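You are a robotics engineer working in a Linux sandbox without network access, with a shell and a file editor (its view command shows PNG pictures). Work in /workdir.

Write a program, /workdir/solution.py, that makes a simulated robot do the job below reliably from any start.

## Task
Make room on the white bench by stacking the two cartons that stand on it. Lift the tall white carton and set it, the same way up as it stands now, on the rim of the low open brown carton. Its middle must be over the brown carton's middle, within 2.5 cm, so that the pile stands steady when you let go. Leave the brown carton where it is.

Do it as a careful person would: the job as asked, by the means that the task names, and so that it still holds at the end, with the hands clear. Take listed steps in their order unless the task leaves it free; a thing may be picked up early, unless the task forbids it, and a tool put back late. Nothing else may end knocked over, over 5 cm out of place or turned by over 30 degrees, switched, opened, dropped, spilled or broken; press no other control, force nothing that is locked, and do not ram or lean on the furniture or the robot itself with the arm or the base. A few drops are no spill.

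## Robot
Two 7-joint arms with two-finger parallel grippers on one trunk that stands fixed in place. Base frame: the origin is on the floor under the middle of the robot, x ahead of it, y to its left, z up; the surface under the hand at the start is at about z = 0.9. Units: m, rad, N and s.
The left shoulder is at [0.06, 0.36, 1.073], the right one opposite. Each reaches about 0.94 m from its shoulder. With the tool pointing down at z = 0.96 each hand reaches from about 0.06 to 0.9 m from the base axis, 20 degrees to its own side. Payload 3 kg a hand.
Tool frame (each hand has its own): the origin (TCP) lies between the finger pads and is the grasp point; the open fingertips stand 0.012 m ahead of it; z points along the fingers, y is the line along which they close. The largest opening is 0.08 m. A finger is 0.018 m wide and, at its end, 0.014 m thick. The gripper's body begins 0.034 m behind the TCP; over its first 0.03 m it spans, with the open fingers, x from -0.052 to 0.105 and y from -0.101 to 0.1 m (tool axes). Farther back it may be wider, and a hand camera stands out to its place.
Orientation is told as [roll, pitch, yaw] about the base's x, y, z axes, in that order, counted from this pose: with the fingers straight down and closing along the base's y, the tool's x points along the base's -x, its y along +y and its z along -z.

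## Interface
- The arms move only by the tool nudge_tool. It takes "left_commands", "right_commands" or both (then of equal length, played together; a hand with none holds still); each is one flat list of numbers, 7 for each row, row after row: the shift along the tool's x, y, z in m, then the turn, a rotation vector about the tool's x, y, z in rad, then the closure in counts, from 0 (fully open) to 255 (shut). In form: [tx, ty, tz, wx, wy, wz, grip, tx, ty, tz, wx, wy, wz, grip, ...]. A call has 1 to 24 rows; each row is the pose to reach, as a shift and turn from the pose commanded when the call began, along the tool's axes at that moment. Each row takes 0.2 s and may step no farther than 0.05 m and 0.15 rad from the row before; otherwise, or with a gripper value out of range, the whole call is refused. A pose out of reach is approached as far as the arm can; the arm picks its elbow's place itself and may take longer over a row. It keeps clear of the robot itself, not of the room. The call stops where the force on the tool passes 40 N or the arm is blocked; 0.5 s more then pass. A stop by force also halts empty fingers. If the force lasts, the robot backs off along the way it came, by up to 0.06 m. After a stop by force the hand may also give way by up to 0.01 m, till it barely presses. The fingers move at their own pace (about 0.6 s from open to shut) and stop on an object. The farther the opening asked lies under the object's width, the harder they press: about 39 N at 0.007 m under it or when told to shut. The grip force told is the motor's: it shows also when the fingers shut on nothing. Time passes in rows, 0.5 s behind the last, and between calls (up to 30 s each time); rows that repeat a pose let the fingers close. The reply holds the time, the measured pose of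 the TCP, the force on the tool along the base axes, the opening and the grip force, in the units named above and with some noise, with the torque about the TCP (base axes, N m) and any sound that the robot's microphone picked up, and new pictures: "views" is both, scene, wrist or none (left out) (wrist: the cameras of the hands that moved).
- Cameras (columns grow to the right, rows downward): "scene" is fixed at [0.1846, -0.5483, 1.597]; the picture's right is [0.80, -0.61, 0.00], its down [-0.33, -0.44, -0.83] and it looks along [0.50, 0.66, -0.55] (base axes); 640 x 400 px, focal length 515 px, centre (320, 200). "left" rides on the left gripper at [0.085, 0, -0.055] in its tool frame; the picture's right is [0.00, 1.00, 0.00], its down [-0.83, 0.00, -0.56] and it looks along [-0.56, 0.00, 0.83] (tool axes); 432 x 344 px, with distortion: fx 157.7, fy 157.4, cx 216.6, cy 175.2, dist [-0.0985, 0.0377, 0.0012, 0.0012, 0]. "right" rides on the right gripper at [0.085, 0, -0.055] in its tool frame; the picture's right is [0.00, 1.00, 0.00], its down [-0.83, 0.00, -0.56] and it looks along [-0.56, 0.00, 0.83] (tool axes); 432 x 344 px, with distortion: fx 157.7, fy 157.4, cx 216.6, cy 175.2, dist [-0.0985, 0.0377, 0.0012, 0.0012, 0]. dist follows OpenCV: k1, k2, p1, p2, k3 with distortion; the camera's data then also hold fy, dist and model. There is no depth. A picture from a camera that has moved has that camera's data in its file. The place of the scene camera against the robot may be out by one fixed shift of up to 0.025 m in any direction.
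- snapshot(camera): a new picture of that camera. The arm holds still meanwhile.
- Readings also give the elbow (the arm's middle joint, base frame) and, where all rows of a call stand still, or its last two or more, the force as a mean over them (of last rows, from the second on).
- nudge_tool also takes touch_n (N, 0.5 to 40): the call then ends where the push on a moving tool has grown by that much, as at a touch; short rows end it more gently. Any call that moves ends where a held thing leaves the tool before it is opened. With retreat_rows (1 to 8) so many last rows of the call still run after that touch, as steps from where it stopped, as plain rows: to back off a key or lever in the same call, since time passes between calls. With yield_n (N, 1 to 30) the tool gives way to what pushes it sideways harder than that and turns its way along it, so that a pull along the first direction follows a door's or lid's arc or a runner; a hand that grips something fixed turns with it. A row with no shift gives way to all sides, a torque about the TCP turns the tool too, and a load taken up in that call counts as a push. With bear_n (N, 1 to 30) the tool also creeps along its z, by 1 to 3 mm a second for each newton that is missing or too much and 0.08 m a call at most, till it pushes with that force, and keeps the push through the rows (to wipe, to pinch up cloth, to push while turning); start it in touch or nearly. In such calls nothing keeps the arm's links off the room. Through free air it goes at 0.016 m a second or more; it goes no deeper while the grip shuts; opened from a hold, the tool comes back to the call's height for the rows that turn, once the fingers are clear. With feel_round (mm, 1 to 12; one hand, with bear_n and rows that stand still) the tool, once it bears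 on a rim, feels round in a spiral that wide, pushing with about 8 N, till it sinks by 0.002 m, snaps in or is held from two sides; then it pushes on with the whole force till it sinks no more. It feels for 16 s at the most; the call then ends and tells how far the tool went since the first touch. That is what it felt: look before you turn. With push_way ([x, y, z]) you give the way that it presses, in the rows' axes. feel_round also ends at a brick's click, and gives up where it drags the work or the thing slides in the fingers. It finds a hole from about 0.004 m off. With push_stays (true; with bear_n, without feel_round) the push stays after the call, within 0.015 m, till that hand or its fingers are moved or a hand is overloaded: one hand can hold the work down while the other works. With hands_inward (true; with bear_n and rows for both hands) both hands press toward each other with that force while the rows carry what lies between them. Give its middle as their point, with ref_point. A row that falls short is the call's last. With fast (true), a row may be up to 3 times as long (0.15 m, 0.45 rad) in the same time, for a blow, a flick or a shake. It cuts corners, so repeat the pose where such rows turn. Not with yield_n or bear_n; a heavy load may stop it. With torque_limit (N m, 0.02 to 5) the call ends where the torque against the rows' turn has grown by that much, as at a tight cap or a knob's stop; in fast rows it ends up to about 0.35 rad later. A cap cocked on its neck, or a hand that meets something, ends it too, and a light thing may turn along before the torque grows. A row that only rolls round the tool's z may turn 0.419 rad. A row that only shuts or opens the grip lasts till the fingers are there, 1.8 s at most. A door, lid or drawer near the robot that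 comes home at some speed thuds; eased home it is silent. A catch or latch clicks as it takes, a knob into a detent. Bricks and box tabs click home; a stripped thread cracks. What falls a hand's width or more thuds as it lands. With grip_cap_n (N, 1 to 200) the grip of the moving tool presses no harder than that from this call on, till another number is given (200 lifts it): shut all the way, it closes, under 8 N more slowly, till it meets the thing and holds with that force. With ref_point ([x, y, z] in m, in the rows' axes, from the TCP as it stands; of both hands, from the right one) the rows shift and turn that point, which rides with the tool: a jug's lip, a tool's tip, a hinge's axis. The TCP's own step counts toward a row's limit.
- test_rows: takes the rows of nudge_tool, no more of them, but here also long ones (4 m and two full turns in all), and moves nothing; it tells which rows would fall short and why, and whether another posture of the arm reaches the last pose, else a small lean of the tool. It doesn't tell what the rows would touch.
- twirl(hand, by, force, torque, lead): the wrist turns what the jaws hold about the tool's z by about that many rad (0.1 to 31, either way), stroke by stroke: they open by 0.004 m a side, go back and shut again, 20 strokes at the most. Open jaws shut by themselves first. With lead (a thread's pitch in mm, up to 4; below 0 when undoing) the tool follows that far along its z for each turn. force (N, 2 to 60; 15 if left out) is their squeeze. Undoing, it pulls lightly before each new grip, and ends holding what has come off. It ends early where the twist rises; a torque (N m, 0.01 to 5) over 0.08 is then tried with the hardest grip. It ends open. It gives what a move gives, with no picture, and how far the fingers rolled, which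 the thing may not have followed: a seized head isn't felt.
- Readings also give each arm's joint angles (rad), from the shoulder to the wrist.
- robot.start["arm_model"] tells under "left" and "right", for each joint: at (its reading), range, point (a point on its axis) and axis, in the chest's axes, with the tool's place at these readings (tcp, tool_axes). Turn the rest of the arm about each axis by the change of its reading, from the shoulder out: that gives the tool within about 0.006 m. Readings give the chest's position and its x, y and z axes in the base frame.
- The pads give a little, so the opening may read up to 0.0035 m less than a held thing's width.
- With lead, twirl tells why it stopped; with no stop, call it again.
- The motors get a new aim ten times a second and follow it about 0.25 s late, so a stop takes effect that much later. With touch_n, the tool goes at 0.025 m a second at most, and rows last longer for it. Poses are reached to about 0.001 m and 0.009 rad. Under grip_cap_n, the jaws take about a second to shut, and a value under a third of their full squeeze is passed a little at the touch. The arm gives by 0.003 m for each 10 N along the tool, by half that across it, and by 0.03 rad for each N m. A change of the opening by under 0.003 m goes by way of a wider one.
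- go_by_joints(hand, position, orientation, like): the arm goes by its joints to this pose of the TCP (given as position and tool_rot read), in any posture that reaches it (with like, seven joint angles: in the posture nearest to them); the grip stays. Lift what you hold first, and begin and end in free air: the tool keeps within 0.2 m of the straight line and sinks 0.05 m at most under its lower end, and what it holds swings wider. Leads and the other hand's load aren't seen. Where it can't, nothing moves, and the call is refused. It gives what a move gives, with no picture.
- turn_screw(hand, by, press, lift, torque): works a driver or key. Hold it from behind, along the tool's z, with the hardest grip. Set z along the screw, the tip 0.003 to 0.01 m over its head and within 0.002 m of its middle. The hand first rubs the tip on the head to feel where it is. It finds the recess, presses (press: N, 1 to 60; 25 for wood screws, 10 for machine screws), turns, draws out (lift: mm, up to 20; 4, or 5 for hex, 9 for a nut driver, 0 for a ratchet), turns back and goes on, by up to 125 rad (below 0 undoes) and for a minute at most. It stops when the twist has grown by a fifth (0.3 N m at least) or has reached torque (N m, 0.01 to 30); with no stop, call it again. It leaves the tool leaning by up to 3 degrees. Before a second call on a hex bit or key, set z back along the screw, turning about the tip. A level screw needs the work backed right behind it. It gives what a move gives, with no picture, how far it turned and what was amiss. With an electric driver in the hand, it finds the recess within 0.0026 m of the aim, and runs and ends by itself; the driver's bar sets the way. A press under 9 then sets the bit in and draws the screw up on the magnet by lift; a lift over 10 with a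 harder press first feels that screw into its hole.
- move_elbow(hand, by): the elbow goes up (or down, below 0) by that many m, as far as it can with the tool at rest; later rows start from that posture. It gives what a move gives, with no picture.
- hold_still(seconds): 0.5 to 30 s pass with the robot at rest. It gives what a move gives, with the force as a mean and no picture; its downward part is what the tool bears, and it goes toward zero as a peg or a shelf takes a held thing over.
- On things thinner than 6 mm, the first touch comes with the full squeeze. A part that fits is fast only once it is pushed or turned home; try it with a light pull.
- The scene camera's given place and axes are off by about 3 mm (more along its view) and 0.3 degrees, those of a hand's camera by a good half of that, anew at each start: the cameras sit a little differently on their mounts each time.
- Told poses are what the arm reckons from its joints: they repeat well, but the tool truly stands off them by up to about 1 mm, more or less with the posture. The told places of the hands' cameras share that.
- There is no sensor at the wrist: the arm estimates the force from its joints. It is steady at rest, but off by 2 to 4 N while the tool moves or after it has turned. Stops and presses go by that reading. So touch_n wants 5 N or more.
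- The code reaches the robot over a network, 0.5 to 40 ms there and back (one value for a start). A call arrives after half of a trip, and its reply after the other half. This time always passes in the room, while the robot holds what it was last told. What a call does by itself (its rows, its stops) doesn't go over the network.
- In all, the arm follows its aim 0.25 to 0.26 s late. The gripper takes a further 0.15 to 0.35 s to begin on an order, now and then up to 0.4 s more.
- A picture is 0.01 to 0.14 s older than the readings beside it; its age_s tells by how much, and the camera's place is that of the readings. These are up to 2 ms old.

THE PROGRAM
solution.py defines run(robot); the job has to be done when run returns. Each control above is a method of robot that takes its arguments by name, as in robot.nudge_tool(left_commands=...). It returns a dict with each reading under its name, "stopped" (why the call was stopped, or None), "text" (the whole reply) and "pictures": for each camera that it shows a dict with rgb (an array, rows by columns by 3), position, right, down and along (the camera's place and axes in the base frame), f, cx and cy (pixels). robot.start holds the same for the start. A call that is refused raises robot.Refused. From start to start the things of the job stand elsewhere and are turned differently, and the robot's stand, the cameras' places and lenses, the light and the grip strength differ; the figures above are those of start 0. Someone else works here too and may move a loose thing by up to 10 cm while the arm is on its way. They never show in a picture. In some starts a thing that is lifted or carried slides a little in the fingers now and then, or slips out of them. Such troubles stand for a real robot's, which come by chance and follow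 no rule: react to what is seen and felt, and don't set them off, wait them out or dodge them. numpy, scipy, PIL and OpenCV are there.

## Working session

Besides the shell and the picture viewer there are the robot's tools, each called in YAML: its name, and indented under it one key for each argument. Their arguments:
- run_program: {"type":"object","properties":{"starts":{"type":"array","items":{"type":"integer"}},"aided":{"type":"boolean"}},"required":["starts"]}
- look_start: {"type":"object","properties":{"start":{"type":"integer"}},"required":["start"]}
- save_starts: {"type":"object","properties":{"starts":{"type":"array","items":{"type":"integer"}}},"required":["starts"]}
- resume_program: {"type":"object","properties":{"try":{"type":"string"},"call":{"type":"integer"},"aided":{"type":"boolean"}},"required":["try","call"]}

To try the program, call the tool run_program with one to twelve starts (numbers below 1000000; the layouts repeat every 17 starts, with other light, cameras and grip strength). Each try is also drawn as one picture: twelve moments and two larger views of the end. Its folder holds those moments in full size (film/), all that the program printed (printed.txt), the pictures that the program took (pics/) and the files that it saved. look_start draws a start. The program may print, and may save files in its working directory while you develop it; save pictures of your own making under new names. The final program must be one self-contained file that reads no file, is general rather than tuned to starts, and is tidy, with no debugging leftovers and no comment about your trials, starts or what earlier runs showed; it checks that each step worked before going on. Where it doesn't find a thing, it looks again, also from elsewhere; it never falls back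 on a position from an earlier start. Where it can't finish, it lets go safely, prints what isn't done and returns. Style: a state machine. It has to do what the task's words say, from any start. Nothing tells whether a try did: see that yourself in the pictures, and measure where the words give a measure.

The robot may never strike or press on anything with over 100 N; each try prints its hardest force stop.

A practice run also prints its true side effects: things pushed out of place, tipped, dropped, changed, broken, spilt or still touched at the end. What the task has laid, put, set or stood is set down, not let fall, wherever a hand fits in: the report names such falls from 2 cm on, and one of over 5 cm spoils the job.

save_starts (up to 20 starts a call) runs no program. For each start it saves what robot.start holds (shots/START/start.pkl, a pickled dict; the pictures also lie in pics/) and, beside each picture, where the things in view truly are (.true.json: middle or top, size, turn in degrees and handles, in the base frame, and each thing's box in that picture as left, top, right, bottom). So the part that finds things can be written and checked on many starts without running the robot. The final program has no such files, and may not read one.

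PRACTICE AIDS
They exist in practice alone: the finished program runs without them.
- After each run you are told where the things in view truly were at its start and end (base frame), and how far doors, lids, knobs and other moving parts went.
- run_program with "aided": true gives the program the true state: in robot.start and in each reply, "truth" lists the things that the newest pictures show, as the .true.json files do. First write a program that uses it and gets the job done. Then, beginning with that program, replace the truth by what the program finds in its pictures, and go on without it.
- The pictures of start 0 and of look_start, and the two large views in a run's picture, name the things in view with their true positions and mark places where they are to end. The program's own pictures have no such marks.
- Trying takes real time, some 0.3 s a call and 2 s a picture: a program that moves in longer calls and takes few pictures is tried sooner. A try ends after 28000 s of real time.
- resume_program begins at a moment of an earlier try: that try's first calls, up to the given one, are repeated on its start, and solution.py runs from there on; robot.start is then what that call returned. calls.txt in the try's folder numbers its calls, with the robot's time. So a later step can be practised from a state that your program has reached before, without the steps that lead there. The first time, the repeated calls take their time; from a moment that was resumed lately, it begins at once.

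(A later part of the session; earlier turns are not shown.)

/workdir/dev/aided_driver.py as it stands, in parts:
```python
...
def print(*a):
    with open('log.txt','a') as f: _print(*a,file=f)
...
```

run_program:
  starts: [3,6,7,9,10,14,15,28,29,33]
  aided: true

```text
start 3: the program ran to its end; ended at 35 s after 23 calls; force stops 0; side effects: none; picture: runs/008_start3/film.png
truly, at the start (base frame, m): narrow parts carton middle [0.742, -0.163, 1.009], turned 18.0 degrees; small carton middle [0.604, 0.184, 0.94], turned 110.0 degrees; black screw middle [0.608, 0.362, 0.907], turned 8.0 degrees; black screw middle [0.598, 0.383, 0.907], turned 165.0 degrees; black screw middle [0.622, 0.365, 0.907], turned 175.0 degrees; steel dish middle [0.613, 0.375, 0.91], turned -90.0 degrees; black screw middle [0.617, 0.39, 0.907], turned 177.0 degrees; black screw middle [0.636, 0.376, 0.907], turned 175.0 degrees; direction switch middle [0.844, 0.382, 1.133], turned to -12.0 degrees (shut -12.0, open 12.0); foam block middle [0.763, -0.229, 1.006], turned 18.0 degrees; test button middle [0.695, 0.495, 0.948], slid to -0.0 (shut 0.0, open 0.003); cordless screwdriver middle [0.867, 0.383, 1.055], turned -90.0 degrees; conveyor roller middle [0.491, -0.36, 0.881], turned to 0.0 degrees (shut 0.0, open 360.0); conveyor roller middle [0.491, -0.411, 0.881], turned to 0.0 degrees (shut 0.0, open 360.0)
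truly, at the end (base frame, m): narrow parts carton middle [0.603, 0.189, 1.089], turned 18.0 degrees; small carton middle [0.604, 0.183, 0.94], turned 110.0 degrees; foam block middle [0.623, 0.123, 1.086], turned 18.0 degrees; black screw middle [0.608, 0.362, 0.907], turned 8.0 degrees; black screw middle [0.622, 0.365, 0.907], turned 175.0 degrees; black screw middle [0.598, 0.383, 0.907], turned 165.0 degrees; steel dish middle [0.613, 0.375, 0.91], turned -90.0 degrees; black screw middle [0.617, 0.39, 0.907], turned 177.0 degrees; black screw middle [0.636, 0.376, 0.907], turned 175.0 degrees; direction switch middle [0.844, 0.382, 1.133], turned to -12.0 degrees (shut -12.0, open 12.0); test button middle [0.695, 0.495, 0.948], slid to -0.0 (shut 0.0, open 0.003); cordless screwdriver middle [0.867, 0.383, 1.055], turned -90.0 degrees; tare button middle [0.984, 0.125, 0.936], slid to -0.0 (shut 0.0, open 0.002)
truly, parts that move: direction switch turns from -12 (shut) to 12 (open) degrees: -12 at the start, -12 to -12 on the way, -12 at the end; test button slides from 0 (shut) to 3 (open) mm: -0 at the start, -0 to -0 on the way, -0 at the end; conveyor roller turns from 0 (shut) to 360 (open) degrees: 0 at the start, 0 to 0 on the way, 0 at the end; conveyor roller turns from 0 (shut) to 360 (open) degrees: 0 at the start, 0 to 0 on the way, 0 at the end; tare button slides from 0 (shut) to 2 (open) mm: -0 at the start, -0 to -0 on the way, -0 at the end; conveyor roller turns from 0 (shut) to 360 (open) degrees: 0 at the start, 0 to 0 on the way, 0 at the end; torque arm carriage slides from 0 (shut) to 100 (open) mm: 1.3 at the start, 1.3 to 1.3 on the way, 1.3 at the end; torque arm reach slides from 0 (shut) to 90 (open) mm: -0 at the start, -0 to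 -0 on the way, -0 at the end

start 6: the program ran to its end; ended at 34 s after 22 calls; force stops 0; side effects: none; picture: runs/008_start6/film.png
truly, at the start (base frame, m): narrow parts carton middle [0.633, -0.104, 1.009], turned -44.0 degrees; small carton middle [0.583, 0.213, 0.94], turned 151.0 degrees; direction switch middle [0.844, 0.432, 1.133], turned to -12.0 degrees (shut -12.0, open 12.0); foam block middle [0.585, -0.154, 1.006], turned -44.0 degrees; black screw middle [0.512, 0.415, 0.907], turned 175.0 degrees; black screw middle [0.526, 0.426, 0.907], turned 175.0 degrees; black screw middle [0.498, 0.412, 0.907], turned 8.0 degrees; cordless screwdriver middle [0.867, 0.433, 1.055], turned -90.0 degrees; steel dish middle [0.503, 0.425, 0.91], turned -90.0 degrees; black screw middle [0.507, 0.44, 0.907], turned 177.0 degrees; black screw middle [0.488, 0.433, 0.907], turned 165.0 degrees; test button middle [0.695, 0.545, 0.948], slid to -0.0 (shut 0.0, open 0.003)
truly, at the end (base frame, m): narrow parts carton middle [0.586, 0.22, 1.089], turned -14.0 degrees; small carton middle [0.584, 0.212, 0.94], turned 151.0 degrees; foam block middle [0.568, 0.153, 1.086], turned -14.0 degrees; black screw middle [0.512, 0.415, 0.907], turned 175.0 degrees; black screw middle [0.526, 0.426, 0.907], turned 175.0 degrees; steel dish middle [0.503, 0.425, 0.91], turned -90.0 degrees; test button middle [0.695, 0.545, 0.948], slid to -0.0 (shut 0.0, open 0.003)
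truly, parts that move: direction switch turns from -12 (shut) to 12 (open) degrees: -12 at the start, -12 to -12 on the way, -12 at the end; test button slides from 0 (shut) to 3 (open) mm: -0 at the start, -0 to -0 on the way, -0 at the end; conveyor roller turns from 0 (shut) to 360 (open) degrees: 0 at the start, 0 to 0 on the way, 0 at the end; conveyor roller turns from 0 (shut) to 360 (open) degrees: 0 at the start, 0 to 0 on the way, 0 at the end; conveyor roller turns from 0 (shut) to 360 (open) degrees: 0 at the start, 0 to 0 on the way, 0 at the end; conveyor roller turns from 0 (shut) to 360 (open) degrees: 0 at the start, 0 to 0 on the way, 0 at the end; spray bottle trigger turns from 0 (shut) to 20 (open) degrees: -0 at the start, -0 to -0 on the way, -0 at the end; conveyor roller turns from 0 (shut) to 360 (open) degrees: 0 at the start, 0 to 0 on the way, 0 at the end

start 7: the program ran to its end; ended at 32 s after 21 calls; force stops 0; side effects: none; picture: runs/008_start7/film.png
truly, at the start (base frame, m): narrow parts carton middle [0.608, -0.249, 1.009], turned 14.0 degrees; small carton middle [0.609, 0.097, 0.94], turned -56.0 degrees; foam block middle [0.625, -0.316, 1.006], turned 14.0 degrees; direction switch middle [0.794, 0.332, 1.133], turned to -12.0 degrees (shut -12.0, open 12.0); conveyor roller middle [0.441, -0.41, 0.881], turned to 0.0 degrees (shut 0.0, open 360.0)
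truly, at the end (base frame, m): narrow parts carton middle [0.608, 0.102, 1.089], turned 14.0 degrees; small carton middle [0.609, 0.096, 0.94], turned -56.0 degrees; foam block middle [0.625, 0.036, 1.086], turned 14.0 degrees; black screw middle [0.514, 0.315, 0.907], turned 175.0 degrees; black screw middle [0.5, 0.312, 0.907], turned 8.0 degrees; black screw middle [0.528, 0.326, 0.907], turned 175.0 degrees; steel dish middle [0.505, 0.325, 0.91], turned -90.0 degrees; cordless screwdriver middle [0.817, 0.333, 1.055], turned -90.0 degrees; black screw middle [0.509, 0.34, 0.907], turned 177.0 degrees; black screw middle [0.49, 0.333, 0.907], turned 165.0 degrees; test button middle [0.645, 0.445, 0.948], slid to -0.0 (shut 0.0, open 0.003); tare button middle [0.934, 0.075, 0.936], slid to -0.0 (shut 0.0, open 0.002); spares bin middle [1.078, -0.05, 1.233], turned -90.0 degrees; spray bottle trigger middle [1.023, -0.29, 1.125], turned to -0.0 degrees (shut 0.0, open 20.0)
truly, parts that move: direction switch turns from -12 (shut) to 12 (open) degrees: -12 at the start, -12 to -12 on the way, -12 at the end; conveyor roller turns from 0 (shut) to 360 (open) degrees: 0 at the start, 0 to 0 on the way, 0 at the end; conveyor roller turns from 0 (shut) to 360 (open) degrees: 0 at the start, 0 to 0 on the way, 0 at the end; conveyor roller turns from 0 (shut) to 360 (open) degrees: 0 at the start, 0 to 0 on the way, 0 at the end; conveyor roller turns from 0 (shut) to 360 (open) degrees: 0 at the start, 0 to 0 on the way, 0 at the end; conveyor roller turns from 0 (shut) to 360 (open) degrees: 0 at the start, 0 to 0 on the way, 0 at the end; spray bottle trigger turns from 0 (shut) to 20 (open) degrees: -0 at the start, -0 to -0 on the way, -0 at the end; conveyor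 roller turns from 0 (shut) to 360 (open) degrees: 0 at the start, 0 to 0 on the way, 0 at the end

start 9: the program ran to its end; ended at 33 s after 22 calls; force stops 0; side effects: none; picture: runs/008_start9/film.png
truly, at the start (base frame, m): narrow parts carton middle [0.582, -0.241, 1.009], turned 172.0 degrees; small carton middle [0.751, 0.049, 0.94], turned -84.0 degrees; foam block middle [0.591, -0.173, 1.006], turned 172.0 degrees; red earthing clip middle [0.871, -0.669, 1.222], turned to 0.0 degrees (shut 0.0, open 75.0); direction switch middle [0.844, 0.332, 1.133], turned to -12.0 degrees (shut -12.0, open 12.0)
truly, at the end (base frame, m): narrow parts carton middle [0.753, 0.04, 1.089], turned 172.0 degrees; small carton middle [0.751, 0.049, 0.94], turned -84.0 degrees; direction switch middle [0.844, 0.332, 1.133], turned to -12.0 degrees (shut -12.0, open 12.0); foam block middle [0.763, 0.108, 1.086], turned 172.0 degrees; cordless screwdriver middle [0.867, 0.333, 1.055], turned -90.0 degrees; test button middle [0.695, 0.445, 0.948], slid to -0.0 (shut 0.0, open 0.003); tare button middle [0.984, 0.075, 0.936], slid to -0.0 (shut 0.0, open 0.002); printer lid middle [1.078, 0.35, 0.994], turned to -0.0 degrees (shut 0.0, open 92.0); spares bin middle [1.128, -0.05, 1.233], turned -90.0 degrees; parts scale middle [1.065, 0.13, 0.921], turned -90.0 degrees; conveyor roller middle [0.733, -0.41, 0.881], turned to 0.0 degrees (shut 0.0, open 360.0)
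truly, parts that move: red earthing clip turns from 0 (shut) to 75 (open) degrees: 0 at the start, 0 to 0 on the way, 0 at the end; direction switch turns from -12 (shut) to 12 (open) degrees: -12 at the start, -12 to -12 on the way, -12 at the end; conveyor roller turns from 0 (shut) to 360 (open) degrees: 0 at the start, 0 to 0 on the way, 0 at the end; conveyor roller turns from 0 (shut) to 360 (open) degrees: 0 at the start, 0 to 0 on the way, 0 at the end; conveyor roller turns from 0 (shut) to 360 (open) degrees: 0 at the start, 0 to 0 on the way, 0 at the end; conveyor roller turns from 0 (shut) to 360 (open) degrees: 0 at the start, 0 to 0 on the way, 0 at the end; conveyor roller turns from 0 (shut) to 360 (open) degrees: 0 at the start, 0 to 0 on the way, 0 at the end; conveyor roller turns from 0 (shut) to 360 (open) degrees: 0 at the start, 0 to 0 on the way, 0 at the end

start 10: the program ran to its end; ended at 35 s after 23 calls; force stops 0; side effects: none; picture: runs/008_start10/film.png
truly, at the start (base frame, m): narrow parts carton middle [0.446, -0.131, 1.009], turned -178.0 degrees; small carton middle [0.759, 0.138, 0.94], turned 89.0 degrees; foam block middle [0.443, -0.062, 1.006], turned -178.0 degrees; direction switch middle [0.794, 0.432, 1.133], turned to -12.0 degrees (shut -12.0, open 12.0); conveyor roller middle [0.683, -0.31, 0.881], turned to 0.0 degrees (shut 0.0, open 360.0); red earthing clip middle [0.821, -0.569, 1.222], turned to 0.0 degrees (shut 0.0, open 75.0); conveyor roller middle [0.683, -0.361, 0.881], turned to 0.0 degrees (shut 0.0, open 360.0); conveyor roller middle [0.683, -0.412, 0.881], turned to 0.0 degrees (shut 0.0, open 360.0); conveyor roller middle [0.441, -0.31, 0.881], turned to 0.0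 degrees (shut 0.0, open 360.0); cordless screwdriver middle [0.817, 0.433, 1.055], turned -90.0 degrees; steel dish middle [0.645, 0.373, 0.91], turned -90.0 degrees; conveyor roller middle [0.441, -0.361, 0.881], turned to 0.0 degrees (shut 0.0, open 360.0); conveyor roller middle [0.683, -0.463, 0.881], turned to 0.0 degrees (shut 0.0, open 360.0); conveyor roller middle [0.441, -0.412, 0.881], turned to 0.0 degrees (shut 0.0, open 360.0); spray bottle trigger middle [1.023, -0.19, 1.125], turned to -0.0 degrees (shut 0.0, open 20.0); test button middle [0.645, 0.545, 0.948], slid to -0.0 (shut 0.0, open 0.003)
truly, at the end (base frame, m): narrow parts carton middle [0.761, 0.13, 1.089], turned 167.0 degrees; small carton middle [0.759, 0.139, 0.94], turned 89.0 degrees; foam block middle [0.776, 0.197, 1.086], turned 167.0 degrees; cordless screwdriver middle [0.821, 0.438, 1.055], turned -90.0 degrees; steel dish middle [0.645, 0.373, 0.91], turned -90.0 degrees; printer lid middle [1.028, 0.45, 0.994], turned to -0.0 degrees (shut 0.0, open 92.0); spares bin middle [1.078, 0.05, 1.233], turned -90.0 degrees; parts scale middle [1.015, 0.23, 0.921], turned -90.0 degrees; conveyor roller middle [0.683, -0.31, 0.881], turned to 0.0 degrees (shut 0.0, open 360.0)
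truly, parts that move: direction switch turns from -12 (shut) to 12 (open) degrees: -12 at the start, -12 to -12 on the way, -12 at the end; conveyor roller turns from 0 (shut) to 360 (open) degrees: 0 at the start, 0 to 0 on the way, 0 at the end; red earthing clip turns from 0 (shut) to 75 (open) degrees: 0 at the start, 0 to 0 on the way, 0 at the end; conveyor roller turns from 0 (shut) to 360 (open) degrees: 0 at the start, 0 to 0 on the way, 0 at the end; conveyor roller turns from 0 (shut) to 360 (open) degrees: 0 at the start, 0 to 0 on the way, 0 at the end; conveyor roller turns from 0 (shut) to 360 (open) degrees: 0 at the start, 0 to 0 on the way, 0 at the end; conveyor roller turns from 0 (shut) to 360 (open) degrees: 0 at the start, 0 to 0 on the way, 0 at the end; conveyor roller turns from 0 (shut) to 360 (open) degrees: 0 at the start, 0 to 0 on the way, 0 at the end

start 14: the program ran to its end; ended at 30 s after 19 calls; force stops 0; side effects: none; picture: runs/008_start14/film.png
truly, at the start (base frame, m): narrow parts carton middle [0.51, -0.193, 1.009], turned -60.0 degrees; small carton middle [0.601, 0.126, 0.94], turned -157.0 degrees; foam block middle [0.451, -0.228, 1.006], turned -60.0 degrees; direction switch middle [0.794, 0.332, 1.133], turned to -12.0 degrees (shut -12.0, open 12.0); black screw middle [0.497, 0.312, 0.907], turned 8.0 degrees; black screw middle [0.511, 0.315, 0.907], turned 175.0 degrees; steel dish middle [0.502, 0.325, 0.91], turned -90.0 degrees; black screw middle [0.487, 0.333, 0.907], turned 165.0 degrees; black screw middle [0.525, 0.326, 0.907], turned 175.0 degrees; black screw middle [0.506, 0.34, 0.907], turned 177.0 degrees
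truly, at the end (base frame, m): narrow parts carton middle [0.604, 0.126, 1.089], turned -90.0 degrees; small carton middle [0.6, 0.126, 0.94], turned -157.0 degrees; direction switch middle [0.794, 0.332, 1.133], turned to -12.0 degrees (shut -12.0, open 12.0); foam block middle [0.535, 0.126, 1.086], turned -90.0 degrees; cordless screwdriver middle [0.817, 0.333, 1.055], turned -90.0 degrees; test button middle [0.645, 0.445, 0.948], slid to -0.0 (shut 0.0, open 0.003); steel dish middle [0.502, 0.325, 0.91], turned -90.0 degrees
truly, parts that move: direction switch turns from -12 (shut) to 12 (open) degrees: -12 at the start, -12 to -12 on the way, -12 at the end; conveyor roller turns from 0 (shut) to 360 (open) degrees: 0 at the start, 0 to 0 on the way, 0 at the end; conveyor roller turns from 0 (shut) to 360 (open) degrees: 0 at the start, 0 to 0 on the way, 0 at the end; conveyor roller turns from 0 (shut) to 360 (open) degrees: 0 at the start, 0 to 0 on the way, 0 at the end; conveyor roller turns from 0 (shut) to 360 (open) degrees: 0 at the start, 0 to 0 on the way, 0 at the end; conveyor roller turns from 0 (shut) to 360 (open) degrees: 0 at the start, 0 to 0 on the way, 0 at the end; conveyor roller turns from 0 (shut) to 360 (open) degrees: 0 at the start, 0 to 0 on the way, 0 at the end; conveyor roller turns from 0 (shut) to 360 (open) degrees: 0 at the start, 0 to 0 on the way, 0 at the end

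start 15: the program ran to its end; ended at 34 s after 20 calls; force stops 0; side effects: none; picture: runs/008_start15/film.png
truly, at the start (base frame, m): narrow parts carton middle [0.745, -0.143, 1.009], turned 51.0 degrees; small carton middle [0.665, 0.173, 0.94], turned 80.0 degrees; cordless screwdriver middle [0.767, 0.433, 1.055], turned -90.0 degrees; steel dish middle [0.622, 0.425, 0.91], turned -90.0 degrees; foam block middle [0.798, -0.186, 1.006], turned 51.0 degrees; red earthing clip middle [0.771, -0.569, 1.222], turned to 0.0 degrees (shut 0.0, open 75.0); conveyor roller middle [0.633, -0.31, 0.881], turned to 0.0 degrees (shut 0.0, open 360.0); conveyor roller middle [0.391, -0.31, 0.881], turned to 0.0 degrees (shut 0.0, open 360.0); conveyor roller middle [0.633, -0.361, 0.881], turned to 0.0 degrees (shut 0.0, open 360.0); test button middle [0.595, 0.545, 0.948], slid to -0.0 (shut 0.0, open 0.003); conveyor roller middle [0.391, -0.361, 0.881], turned to 0.0 degrees (shut 0.0, open 360.0); conveyor roller middle [0.633, -0.412, 0.881], turned to 0.0 degrees (shut 0.0, open 360.0); conveyor roller middle [0.391, -0.412, 0.881], turned to 0.0 degrees (shut 0.0, open 360.0); conveyor roller middle [0.633, -0.462, 0.881], turned to 0.0 degrees (shut 0.0, open 360.0); conveyor roller middle [0.391, -0.462, 0.881], turned to 0.0 degrees (shut 0.0, open 360.0)
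truly, at the end (base frame, m): narrow parts carton middle [0.665, 0.173, 1.089], turned 81.0 degrees; direction switch middle [0.744, 0.432, 1.133], turned to -12.0 degrees (shut -12.0, open 12.0); foam block middle [0.733, 0.162, 1.086], turned 81.0 degrees; cordless screwdriver middle [0.767, 0.433, 1.055], turned -90.0 degrees; steel dish middle [0.622, 0.425, 0.91], turned -90.0 degrees; test button middle [0.595, 0.545, 0.948], slid to -0.0 (shut 0.0, open 0.003); tare button middle [0.884, 0.175, 0.936], slid to -0.0 (shut 0.0, open 0.002); print button middle [0.902, 0.412, 0.927], slid to -0.0 (shut 0.0, open 0.003); printer lid middle [0.978, 0.45, 0.994], turned to -0.0 degrees (shut 0.0, open 92.0); spares bin middle [1.028, 0.05, 1.233], turned -90.0 degrees; parts scale middle [0.965, 0.23, 0.921], turned -90.0 degrees; spray bottle trigger middle [0.973, -0.19, 1.125], turned to -0.0 degrees (shut 0.0, open 20.0)
truly, parts that move: red earthing clip turns from 0 (shut) to 75 (open) degrees: 0 at the start, 0 to 0 on the way, 0 at the end; conveyor roller turns from 0 (shut) to 360 (open) degrees: 0 at the start, 0 to 0 on the way, 0 at the end; conveyor roller turns from 0 (shut) to 360 (open) degrees: 0 at the start, 0 to 0 on the way, 0 at the end; conveyor roller turns from 0 (shut) to 360 (open) degrees: 0 at the start, 0 to 0 on the way, 0 at the end; test button slides from 0 (shut) to 3 (open) mm: -0 at the start, -0 to -0 on the way, -0 at the end; conveyor roller turns from 0 (shut) to 360 (open) degrees: 0 at the start, 0 to 0 on the way, 0 at the end; conveyor roller turns from 0 (shut) to 360 (open) degrees: 0 at the start, 0 to 0 on the way, 0 at the end; conveyor roller turns from 0 (shut) to 360 (open) degrees: 0 at the start, 0 to 0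 on the way, 0 at the end

start 28: the program ran to its end; ended at 33 s after 22 calls; force stops 0; side effects: none; picture: runs/008_start28/film.png
truly, at the start (base frame, m): narrow parts carton middle [0.548, -0.191, 1.009], turned 162.0 degrees; small carton middle [0.585, 0.135, 0.94], turned 109.0 degrees; foam block middle [0.569, -0.125, 1.006], turned 162.0 degrees; direction switch middle [0.844, 0.382, 1.133], turned to -12.0 degrees (shut -12.0, open 12.0); steel dish middle [0.636, 0.375, 0.91], turned -90.0 degrees; cordless screwdriver middle [0.867, 0.383, 1.055], turned -90.0 degrees
truly, at the end (base frame, m): narrow parts carton middle [0.586, 0.131, 1.089], turned 162.0 degrees; small carton middle [0.586, 0.137, 0.94], turned 109.0 degrees; foam block middle [0.607, 0.196, 1.086], turned 162.0 degrees; cordless screwdriver middle [0.867, 0.383, 1.055], turned -90.0 degrees
truly, parts that move: direction switch turns from -12 (shut) to 12 (open) degrees: -12 at the start, -12 to -12 on the way, -12 at the end; conveyor roller turns from 0 (shut) to 360 (open) degrees: 0 at the start, 0 to 0 on the way, 0 at the end; conveyor roller turns from 0 (shut) to 360 (open) degrees: 0 at the start, 0 to 0 on the way, 0 at the end; conveyor roller turns from 0 (shut) to 360 (open) degrees: 0 at the start, 0 to 0 on the way, 0 at the end; conveyor roller turns from 0 (shut) to 360 (open) degrees: 0 at the start, 0 to 0 on the way, 0 at the end; conveyor roller turns from 0 (shut) to 360 (open) degrees: 0 at the start, 0 to 0 on the way, 0 at the end; conveyor roller turns from 0 (shut) to 360 (open) degrees: 0 at the start, 0 to 0 on the way, 0 at the end; conveyor roller turns from 0 (shut) to 360 (open) degrees: 0 at the start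, 0 to 0 on the way, 0 at the end

start 29: the program ran to its end; ended at 29 s after 19 calls; force stops 0; side effects: none; picture: runs/008_start29/film.png
truly, at the start (base frame, m): narrow parts carton middle [0.459, -0.188, 1.009], turned 135.0 degrees; small carton middle [0.573, 0.166, 0.94], turned 117.0 degrees; foam block middle [0.508, -0.14, 1.006], turned 135.0 degrees; direction switch middle [0.794, 0.382, 1.133], turned to -12.0 degrees (shut -12.0, open 12.0); conveyor roller middle [0.683, -0.36, 0.881], turned to 0.0 degrees (shut 0.0, open 360.0); steel dish middle [0.552, 0.375, 0.91], turned -90.0 degrees; conveyor roller middle [0.683, -0.411, 0.881], turned to 0.0 degrees (shut 0.0, open 360.0); cordless screwdriver middle [0.817, 0.383, 1.055], turned -90.0 degrees; conveyor roller middle [0.683, -0.462, 0.881], turned to 0.0 degrees (shut 0.0, open 360.0); conveyor roller middle [0.441, -0.462, 0.881], turned to 0.0 degrees (shut 0.0, open 360.0); test button middle [0.645, 0.495, 0.948], slid to -0.0 (shut 0.0, open 0.003); conveyor roller middle [0.683, -0.513, 0.881], turned to 0.0 degrees (shut 0.0, open 360.0)
truly, at the end (base frame, m): narrow parts carton middle [0.572, 0.166, 1.089], turned 135.0 degrees; small carton middle [0.574, 0.166, 0.94], turned 117.0 degrees; foam block middle [0.621, 0.214, 1.086], turned 135.0 degrees; steel dish middle [0.552, 0.375, 0.91], turned -90.0 degrees; black screw middle [0.556, 0.39, 0.907], turned 177.0 degrees; tare button middle [0.934, 0.125, 0.936], slid to -0.0 (shut 0.0, open 0.002); test button middle [0.645, 0.495, 0.948], slid to -0.0 (shut 0.0, open 0.003); spares bin middle [1.078, 0.0, 1.233], turned -90.0 degrees
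truly, parts that move: direction switch turns from -12 (shut) to 12 (open) degrees: -12 at the start, -12 to -12 on the way, -12 at the end; conveyor roller turns from 0 (shut) to 360 (open) degrees: 0 at the start, 0 to 0 on the way, 0 at the end; conveyor roller turns from 0 (shut) to 360 (open) degrees: 0 at the start, 0 to 0 on the way, 0 at the end; conveyor roller turns from 0 (shut) to 360 (open) degrees: 0 at the start, 0 to 0 on the way, 0 at the end; conveyor roller turns from 0 (shut) to 360 (open) degrees: 0 at the start, 0 to 0 on the way, 0 at the end; test button slides from 0 (shut) to 3 (open) mm: -0 at the start, -0 to -0 on the way, -0 at the end; conveyor roller turns from 0 (shut) to 360 (open) degrees: 0 at the start, 0 to 0 on the way, 0 at the end; conveyor roller turns from 0 (shut) to 360 (open) degrees: 0 at the start, 0 to 0 on the way, 0 at the end

start 33: the program ran to its end; ended at 27 s after 18 calls; force stops 0; side effects: none; picture: runs/008_start33/film.png
truly, at the start (base frame, m): narrow parts carton middle [0.558, -0.174, 1.009], turned 67.0 degrees; small carton middle [0.577, 0.116, 0.94], turned -165.0 degrees; direction switch middle [0.744, 0.382, 1.133], turned to -12.0 degrees (shut -12.0, open 12.0); foam block middle [0.621, -0.201, 1.006], turned 67.0 degrees; cordless screwdriver middle [0.767, 0.383, 1.055], turned -90.0 degrees; red earthing clip middle [0.771, -0.619, 1.222], turned to 0.0 degrees (shut 0.0, open 75.0); black screw middle [0.484, 0.365, 0.907], turned 175.0 degrees; conveyor roller middle [0.633, -0.36, 0.881], turned to 0.0 degrees (shut 0.0, open 360.0); black screw middle [0.47, 0.362, 0.907], turned 8.0 degrees; black screw middle [0.498, 0.376, 0.907], turned 175.0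 degrees
truly, at the end (base frame, m): narrow parts carton middle [0.577, 0.116, 1.089], turned 67.0 degrees; small carton middle [0.578, 0.116, 0.94], turned -165.0 degrees; foam block middle [0.64, 0.089, 1.086], turned 67.0 degrees; direction switch middle [0.744, 0.382, 1.133], turned to -12.0 degrees (shut -12.0, open 12.0); cordless screwdriver middle [0.767, 0.383, 1.055], turned -90.0 degrees; print button middle [0.902, 0.362, 0.927], slid to -0.0 (shut 0.0, open 0.003)
truly, parts that move: direction switch turns from -12 (shut) to 12 (open) degrees: -12 at the start, -12 to -12 on the way, -12 at the end; red earthing clip turns from 0 (shut) to 75 (open) degrees: 0 at the start, 0 to 0 on the way, 0 at the end; conveyor roller turns from 0 (shut) to 360 (open) degrees: 0 at the start, 0 to 0 on the way, 0 at the end; conveyor roller turns from 0 (shut) to 360 (open) degrees: 0 at the start, 0 to 0 on the way, 0 at the end; conveyor roller turns from 0 (shut) to 360 (open) degrees: 0 at the start, 0 to 0 on the way, 0 at the end; conveyor roller turns from 0 (shut) to 360 (open) degrees: 0 at the start, 0 to 0 on the way, 0 at the end; conveyor roller turns from 0 (shut) to 360 (open) degrees: 0 at the start, 0 to 0 on the way, 0 at the end; conveyor roller turns from 0 (shut) to 360 (open) degrees: 0 at the start, 0 to 0 on the way, 0 at the end
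```

```bash
cd /workdir; for s in 3 6 7 9 10 14 15 28 29 33; do echo "== $s"; python3 - <<EOF
import re
prev=None
for l in open('runs/008_start$s/log.txt'):
    m=re.search(r'tilt (\d+)',l)
    if not m: print(l.strip()[:200]); continue
    t=int(m.group(1))
    if (prev is not None and abs(t-prev)>=2) or 'stopped' in l and 'down' not in l or 'short' in l or ($s in (10,28) and ('brace' in l or 'carry' in l)): print(l.rstrip()[:170])
    prev=t
EOF
done
```

```text
== 3
way2 L3 R4 turn 0 draw 0.05 :: every row is in reach
grip force 31.7 20.4
== 6
way2 L3 R0 turn 30 draw 0.05 :: every row is in reach
grip force 44.8 30.7
 33.4 open     [0.586, 0.22, 1.089] -14.0 tilt 0 foot 0.98 | b [0.584, 0.212] 151.0 | [1, -3, -1] 79.8 [0, 1, 1] 0.0
== 7
way2 L0 R0 turn 0 draw 0.05 :: every row is in reach
grip force 27.8 20.7
== 9
way3 L2 R1 turn 0 draw 0.00 :: every row is in reach
grip force 21.7 27.7
== 10
way3 L2 R1 turn -15 draw 0.00 :: every row is in reach
grip force 20.8 25.9
 14.6 brace    [0.446, -0.132, 1.009] -178.0 tilt 0 foot 0.9 | b [0.759, 0.138] 89.0 | [-3, 9, 2] 0.0 [0, -4, -1] 2.9
 15.7 brace    [0.447, -0.135, 1.009] -178.0 tilt 0 foot 0.9 | b [0.759, 0.138] 89.0 | [-4, 18, 3] 0.0 [0, -12, -2] 2.9
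 16.7 carry    [0.447, -0.135, 1.027] -178.0 tilt 0 foot 0.918 | b [0.759, 0.138] 89.0 | [-4, 16, -1] 0.0 [-1, -15, -6] 2.9
 18.1 carry    [0.447, -0.136, 1.079] -178.0 tilt 0 foot 0.969 | b [0.759, 0.138] 89.0 | [-4, 16, -1] 0.0 [1, -14, -7] 2.9
 19.4 carry    [0.447, -0.136, 1.132] -178.0 tilt 0 foot 1.022 | b [0.759, 0.138] 89.0 | [-2, 16, 0] 0.0 [0, -13, -7] 2.9
 21.0 carry    [0.5, -0.091, 1.133] 179.0 tilt 1 foot 1.022 | b [0.759, 0.138] 89.0 | [-4, 14, -1] 0.0 [-1, -14, -7] 2.9
 22.6 carry    [0.551, -0.046, 1.132] 177.0 tilt 0 foot 1.022 | b [0.759, 0.138] 89.0 | [-2, 13, 0] 0.0 [-2, -12, -6] 2.9
 24.1 carry    [0.604, -0.002, 1.132] 175.0 tilt 0 foot 1.022 | b [0.759, 0.138] 89.0 | [-2, 13, 0] 0.0 [-1, -12, -6] 2.9
 25.7 carry    [0.656, 0.042, 1.127] 172.0 tilt 1 foot 1.014 | b [0.759, 0.138] 89.0 | [-2, 14, 1] 0.0 [-2, -12, -7] 2.9
 27.3 carry    [0.708, 0.087, 1.128] 169.0 tilt 2 foot 1.015 | b [0.759, 0.138] 89.0 | [-2, 12, 3] 0.0 [-2, -10, -8] 2.9
 28.9 carry    [0.761, 0.131, 1.126] 167.0 tilt 2 foot 1.013 | b [0.759, 0.138] 89.0 | [-1, 13, 2] 0.0 [-2, -11, -10] 3.2
 30.0 carry    [0.761, 0.132, 1.092] 167.0 tilt 2 foot 0.979 | b [0.759, 0.138] 89.0 | [-1, 12, 3] 0.0 [-2, -10, -8] 2.9
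 32.7 unbrace  [0.761, 0.132, 1.09] 167.0 tilt 1 foot 0.979 | b [0.759, 0.14] 89.0 | [0, 0, 0] 0.0 [-1, 0, -3] 2.9
== 14
way1 L3 R4 turn -30 draw 0.00 :: every row is in reach
grip force 28.7 29.1
== 15
way0 L6 R1 turn 30 draw 0.10 :: every row is in reach
grip force 38.7 39.2
== 28
way3 L0 R0 turn 0 draw 0.00 :: every row is in reach
grip force 17.9 25.4
 13.6 brace    [0.548, -0.192, 1.009] 162.0 tilt 0 foot 0.9 | b [0.585, 0.135] 109.0 | [1, 10, -2] 0.0 [-3, -3, 4] 2.9
 14.7 brace    [0.548, -0.195, 1.009] 162.0 tilt 0 foot 0.9 | b [0.585, 0.135] 109.0 | [2, 15, -1] 0.0 [-5, -7, 4] 2.9
 15.6 carry    [0.548, -0.196, 1.025] 162.0 tilt 0 foot 0.916 | b [0.585, 0.135] 109.0 | [5, 16, -3] 0.0 [-7, -9, -7] 2.9
 16.9 carry    [0.547, -0.196, 1.076] 162.0 tilt 1 foot 0.966 | b [0.585, 0.135] 109.0 | [5, 15, -2] 0.0 [-5, -11, -6] 2.9
 18.3 carry    [0.548, -0.196, 1.129] 162.0 tilt 1 foot 1.018 | b [0.585, 0.135] 109.0 | [4, 15, -2] 0.0 [-4, -12, -8] 2.9
 19.9 carry    [0.555, -0.131, 1.129] 162.0 tilt 1 foot 1.019 | b [0.585, 0.135] 109.0 | [6, 12, -2] 0.0 [-4, -12, -6] 2.9
 21.4 carry    [0.563, -0.066, 1.129] 162.0 tilt 1 foot 1.018 | b [0.585, 0.135] 109.0 | [4, 13, -4] 0.0 [-4, -11, -6] 2.9
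 22.9 carry    [0.57, -0.001, 1.129] 162.0 tilt 1 foot 1.018 | b [0.585, 0.135] 109.0 | [4, 12, -3] 0.0 [-5, -12, -5] 2.9
 24.5 carry    [0.578, 0.064, 1.129] 162.0 tilt 1 foot 1.019 | b [0.585, 0.135] 109.0 | [2, 12, -3] 0.0 [-4, -10, -5] 2.9
 26.0 carry    [0.585, 0.13, 1.128] 162.0 tilt 1 foot 1.018 | b [0.585, 0.135] 109.0 | [3, 14, -5] 0.0 [-5, -13, -5] 2.9
 27.2 carry    [0.585, 0.129, 1.093] 162.0 tilt 1 foot 0.982 | b [0.585, 0.135] 109.0 | [4, 14, -1] 0.0 [-4, -11, -6] 2.9
 30.1 unbrace  [0.586, 0.131, 1.089] 162.0 tilt 0 foot 0.98 | b [0.586, 0.137] 109.0 | [1, 0, 1] 0.0 [-2, -2, 1] 2.9
== 29
way0 L0 R1 turn 0 draw 0.00 :: every row is in reach
grip force 37.0 37.3
== 33
way0 L1 R1 turn 0 draw 0.00 :: every row is in reach
grip force 38.2 38.1
```

View /workdir/runs/008_start10/film.png

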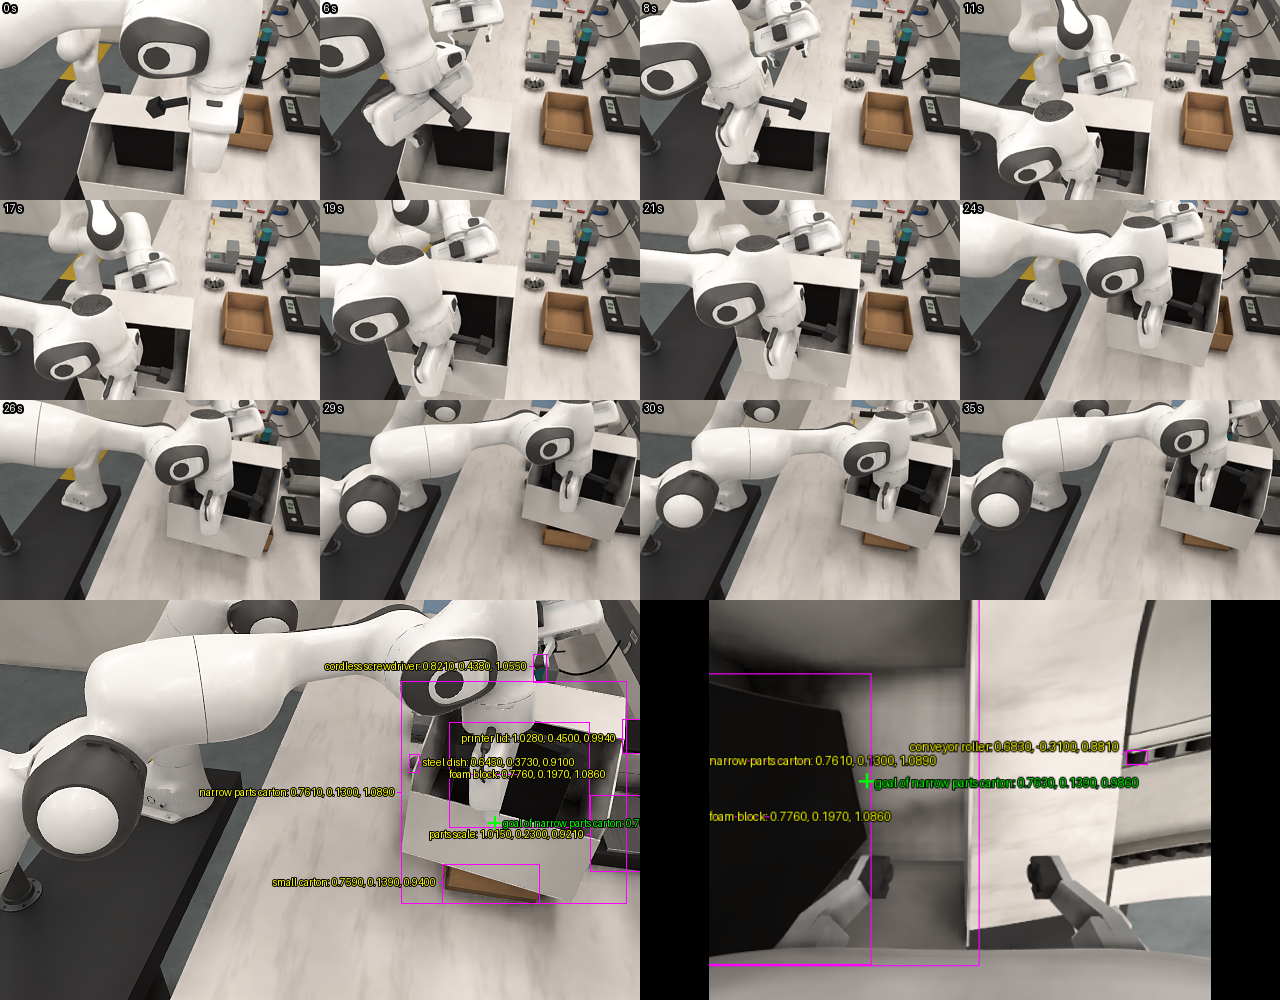

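```bash
cd /workdir; ls; ls runs; cat src/00_head.py
```

```text
dev
pics
runs
shots
solution.py
src
start0
002_start4
003_start1
004_start1
005_start4
006_start1
007_start0
007_start2
007_start4
007_start5
008_start10
008_start14
008_start15
008_start28
008_start29
008_start3
008_start33
008_start6
008_start7
008_start9
"""Stack the tall white carton on the rim of the low brown one, with two hands.

The cartons are found by fitting their edges to the pictures of all three
cameras.  The white carton is too heavy for a pinch on one wall, so both hands
lift it: either each pinches a side wall, or one pinches the front wall while
the other braces the back wall.  A state machine runs the job and checks every
step by sight and by feel.
"""
import itertools
from dataclasses import dataclass

import cv2
import numpy as np
from scipy import ndimage
from scipy.spatial.transform import Rotation

HANDS = ("left", "right")
UP = np.array([0.0, 0.0, 1.0])
TOOL_DOWN = np.diag([-1.0, 1.0, -1.0])
BENCH_Z = 0.9

# The white carton.  Its frame: origin under its middle, +y toward the low front.
HALF_W, HALF_D, HEIGHT = 0.1325, 0.125, 0.218
SIDE_FRONT_H, FRONT_H, WALL = 0.16, 0.13, 0.003
SLOPE = np.arctan2(HEIGHT - SIDE_FRONT_H, HALF_D)
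# The brown carton.
LOW_HALF_L, LOW_HALF_W, RIM_H = 0.106, 0.075, 0.08


# ------------------------------------------------------------------ geometry

def turn(axis, angle):
    return Rotation.from_rotvec(np.asarray(axis, float) * angle).as_matrix()


def pose(position, axes=np.eye(3)):
    """A 4 x 4 pose."""
    out = np.eye(4)
    out[:3, :3], out[:3, 3] = axes, position
    return out


def standing(x, y, z, yaw):
    return pose([x, y, z], turn(UP, yaw))


def shifted(frame, shift):
    return pose(frame[:3, 3] + shift, frame[:3, :3])


def transform(frame, points):
    return np.asarray(points) @ frame[:3, :3].T + frame[:3, 3]


def yaw_of(frame):
    return np.arctan2(frame[1, 0] - frame[0, 1], frame[0, 0] + frame[1, 1])


def tilt_of(frame):
    return np.arccos(np.clip(frame[2, 2], -1, 1))


def wrap(angle):
    return (angle + np.pi) % (2 * np.pi) - np.pi


def difference(a, b):
    """Distance and angle between two poses."""
    return (np.linalg.norm(a[:3, 3] - b[:3, 3]),
            Rotation.from_matrix(a[:3, :3].T @ b[:3, :3]).magnitude())


def between(a, b, share):
    step = Rotation.from_matrix(b[:3, :3] @ a[:3, :3].T).as_rotvec()
    return pose(a[:3, 3] + share * (b[:3, 3] - a[:3, 3]), turn(step, share) @ a[:3, :3])


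def rectangle(half_x, half_y, z=0.0):
    return np.array([[-half_x, -half_y, z], [half_x, -half_y, z],
                     [half_x, half_y, z], [-half_x, half_y, z]])


def gap(a, b):
    """Seen from above, the gap between two convex outlines; below 0 where they overlap."""
    a, b = a[:, :2], b[:, :2]
    sides = np.vstack([np.roll(p, 1, 0) - p for p in (a, b)])
    normals = sides[:, ::-1] * [1, -1] / np.linalg.norm(sides, axis=1, keepdims=True)
    pa, pb = a @ normals.T, b @ normals.T
    return max((pa.min(0) - pb.max(0)).max(), (pb.min(0) - pa.max(0)).max())


FOOT = rectangle(HALF_W, HALF_D)
RIM = rectangle(LOW_HALF_L, LOW_HALF_W, RIM_H)
```

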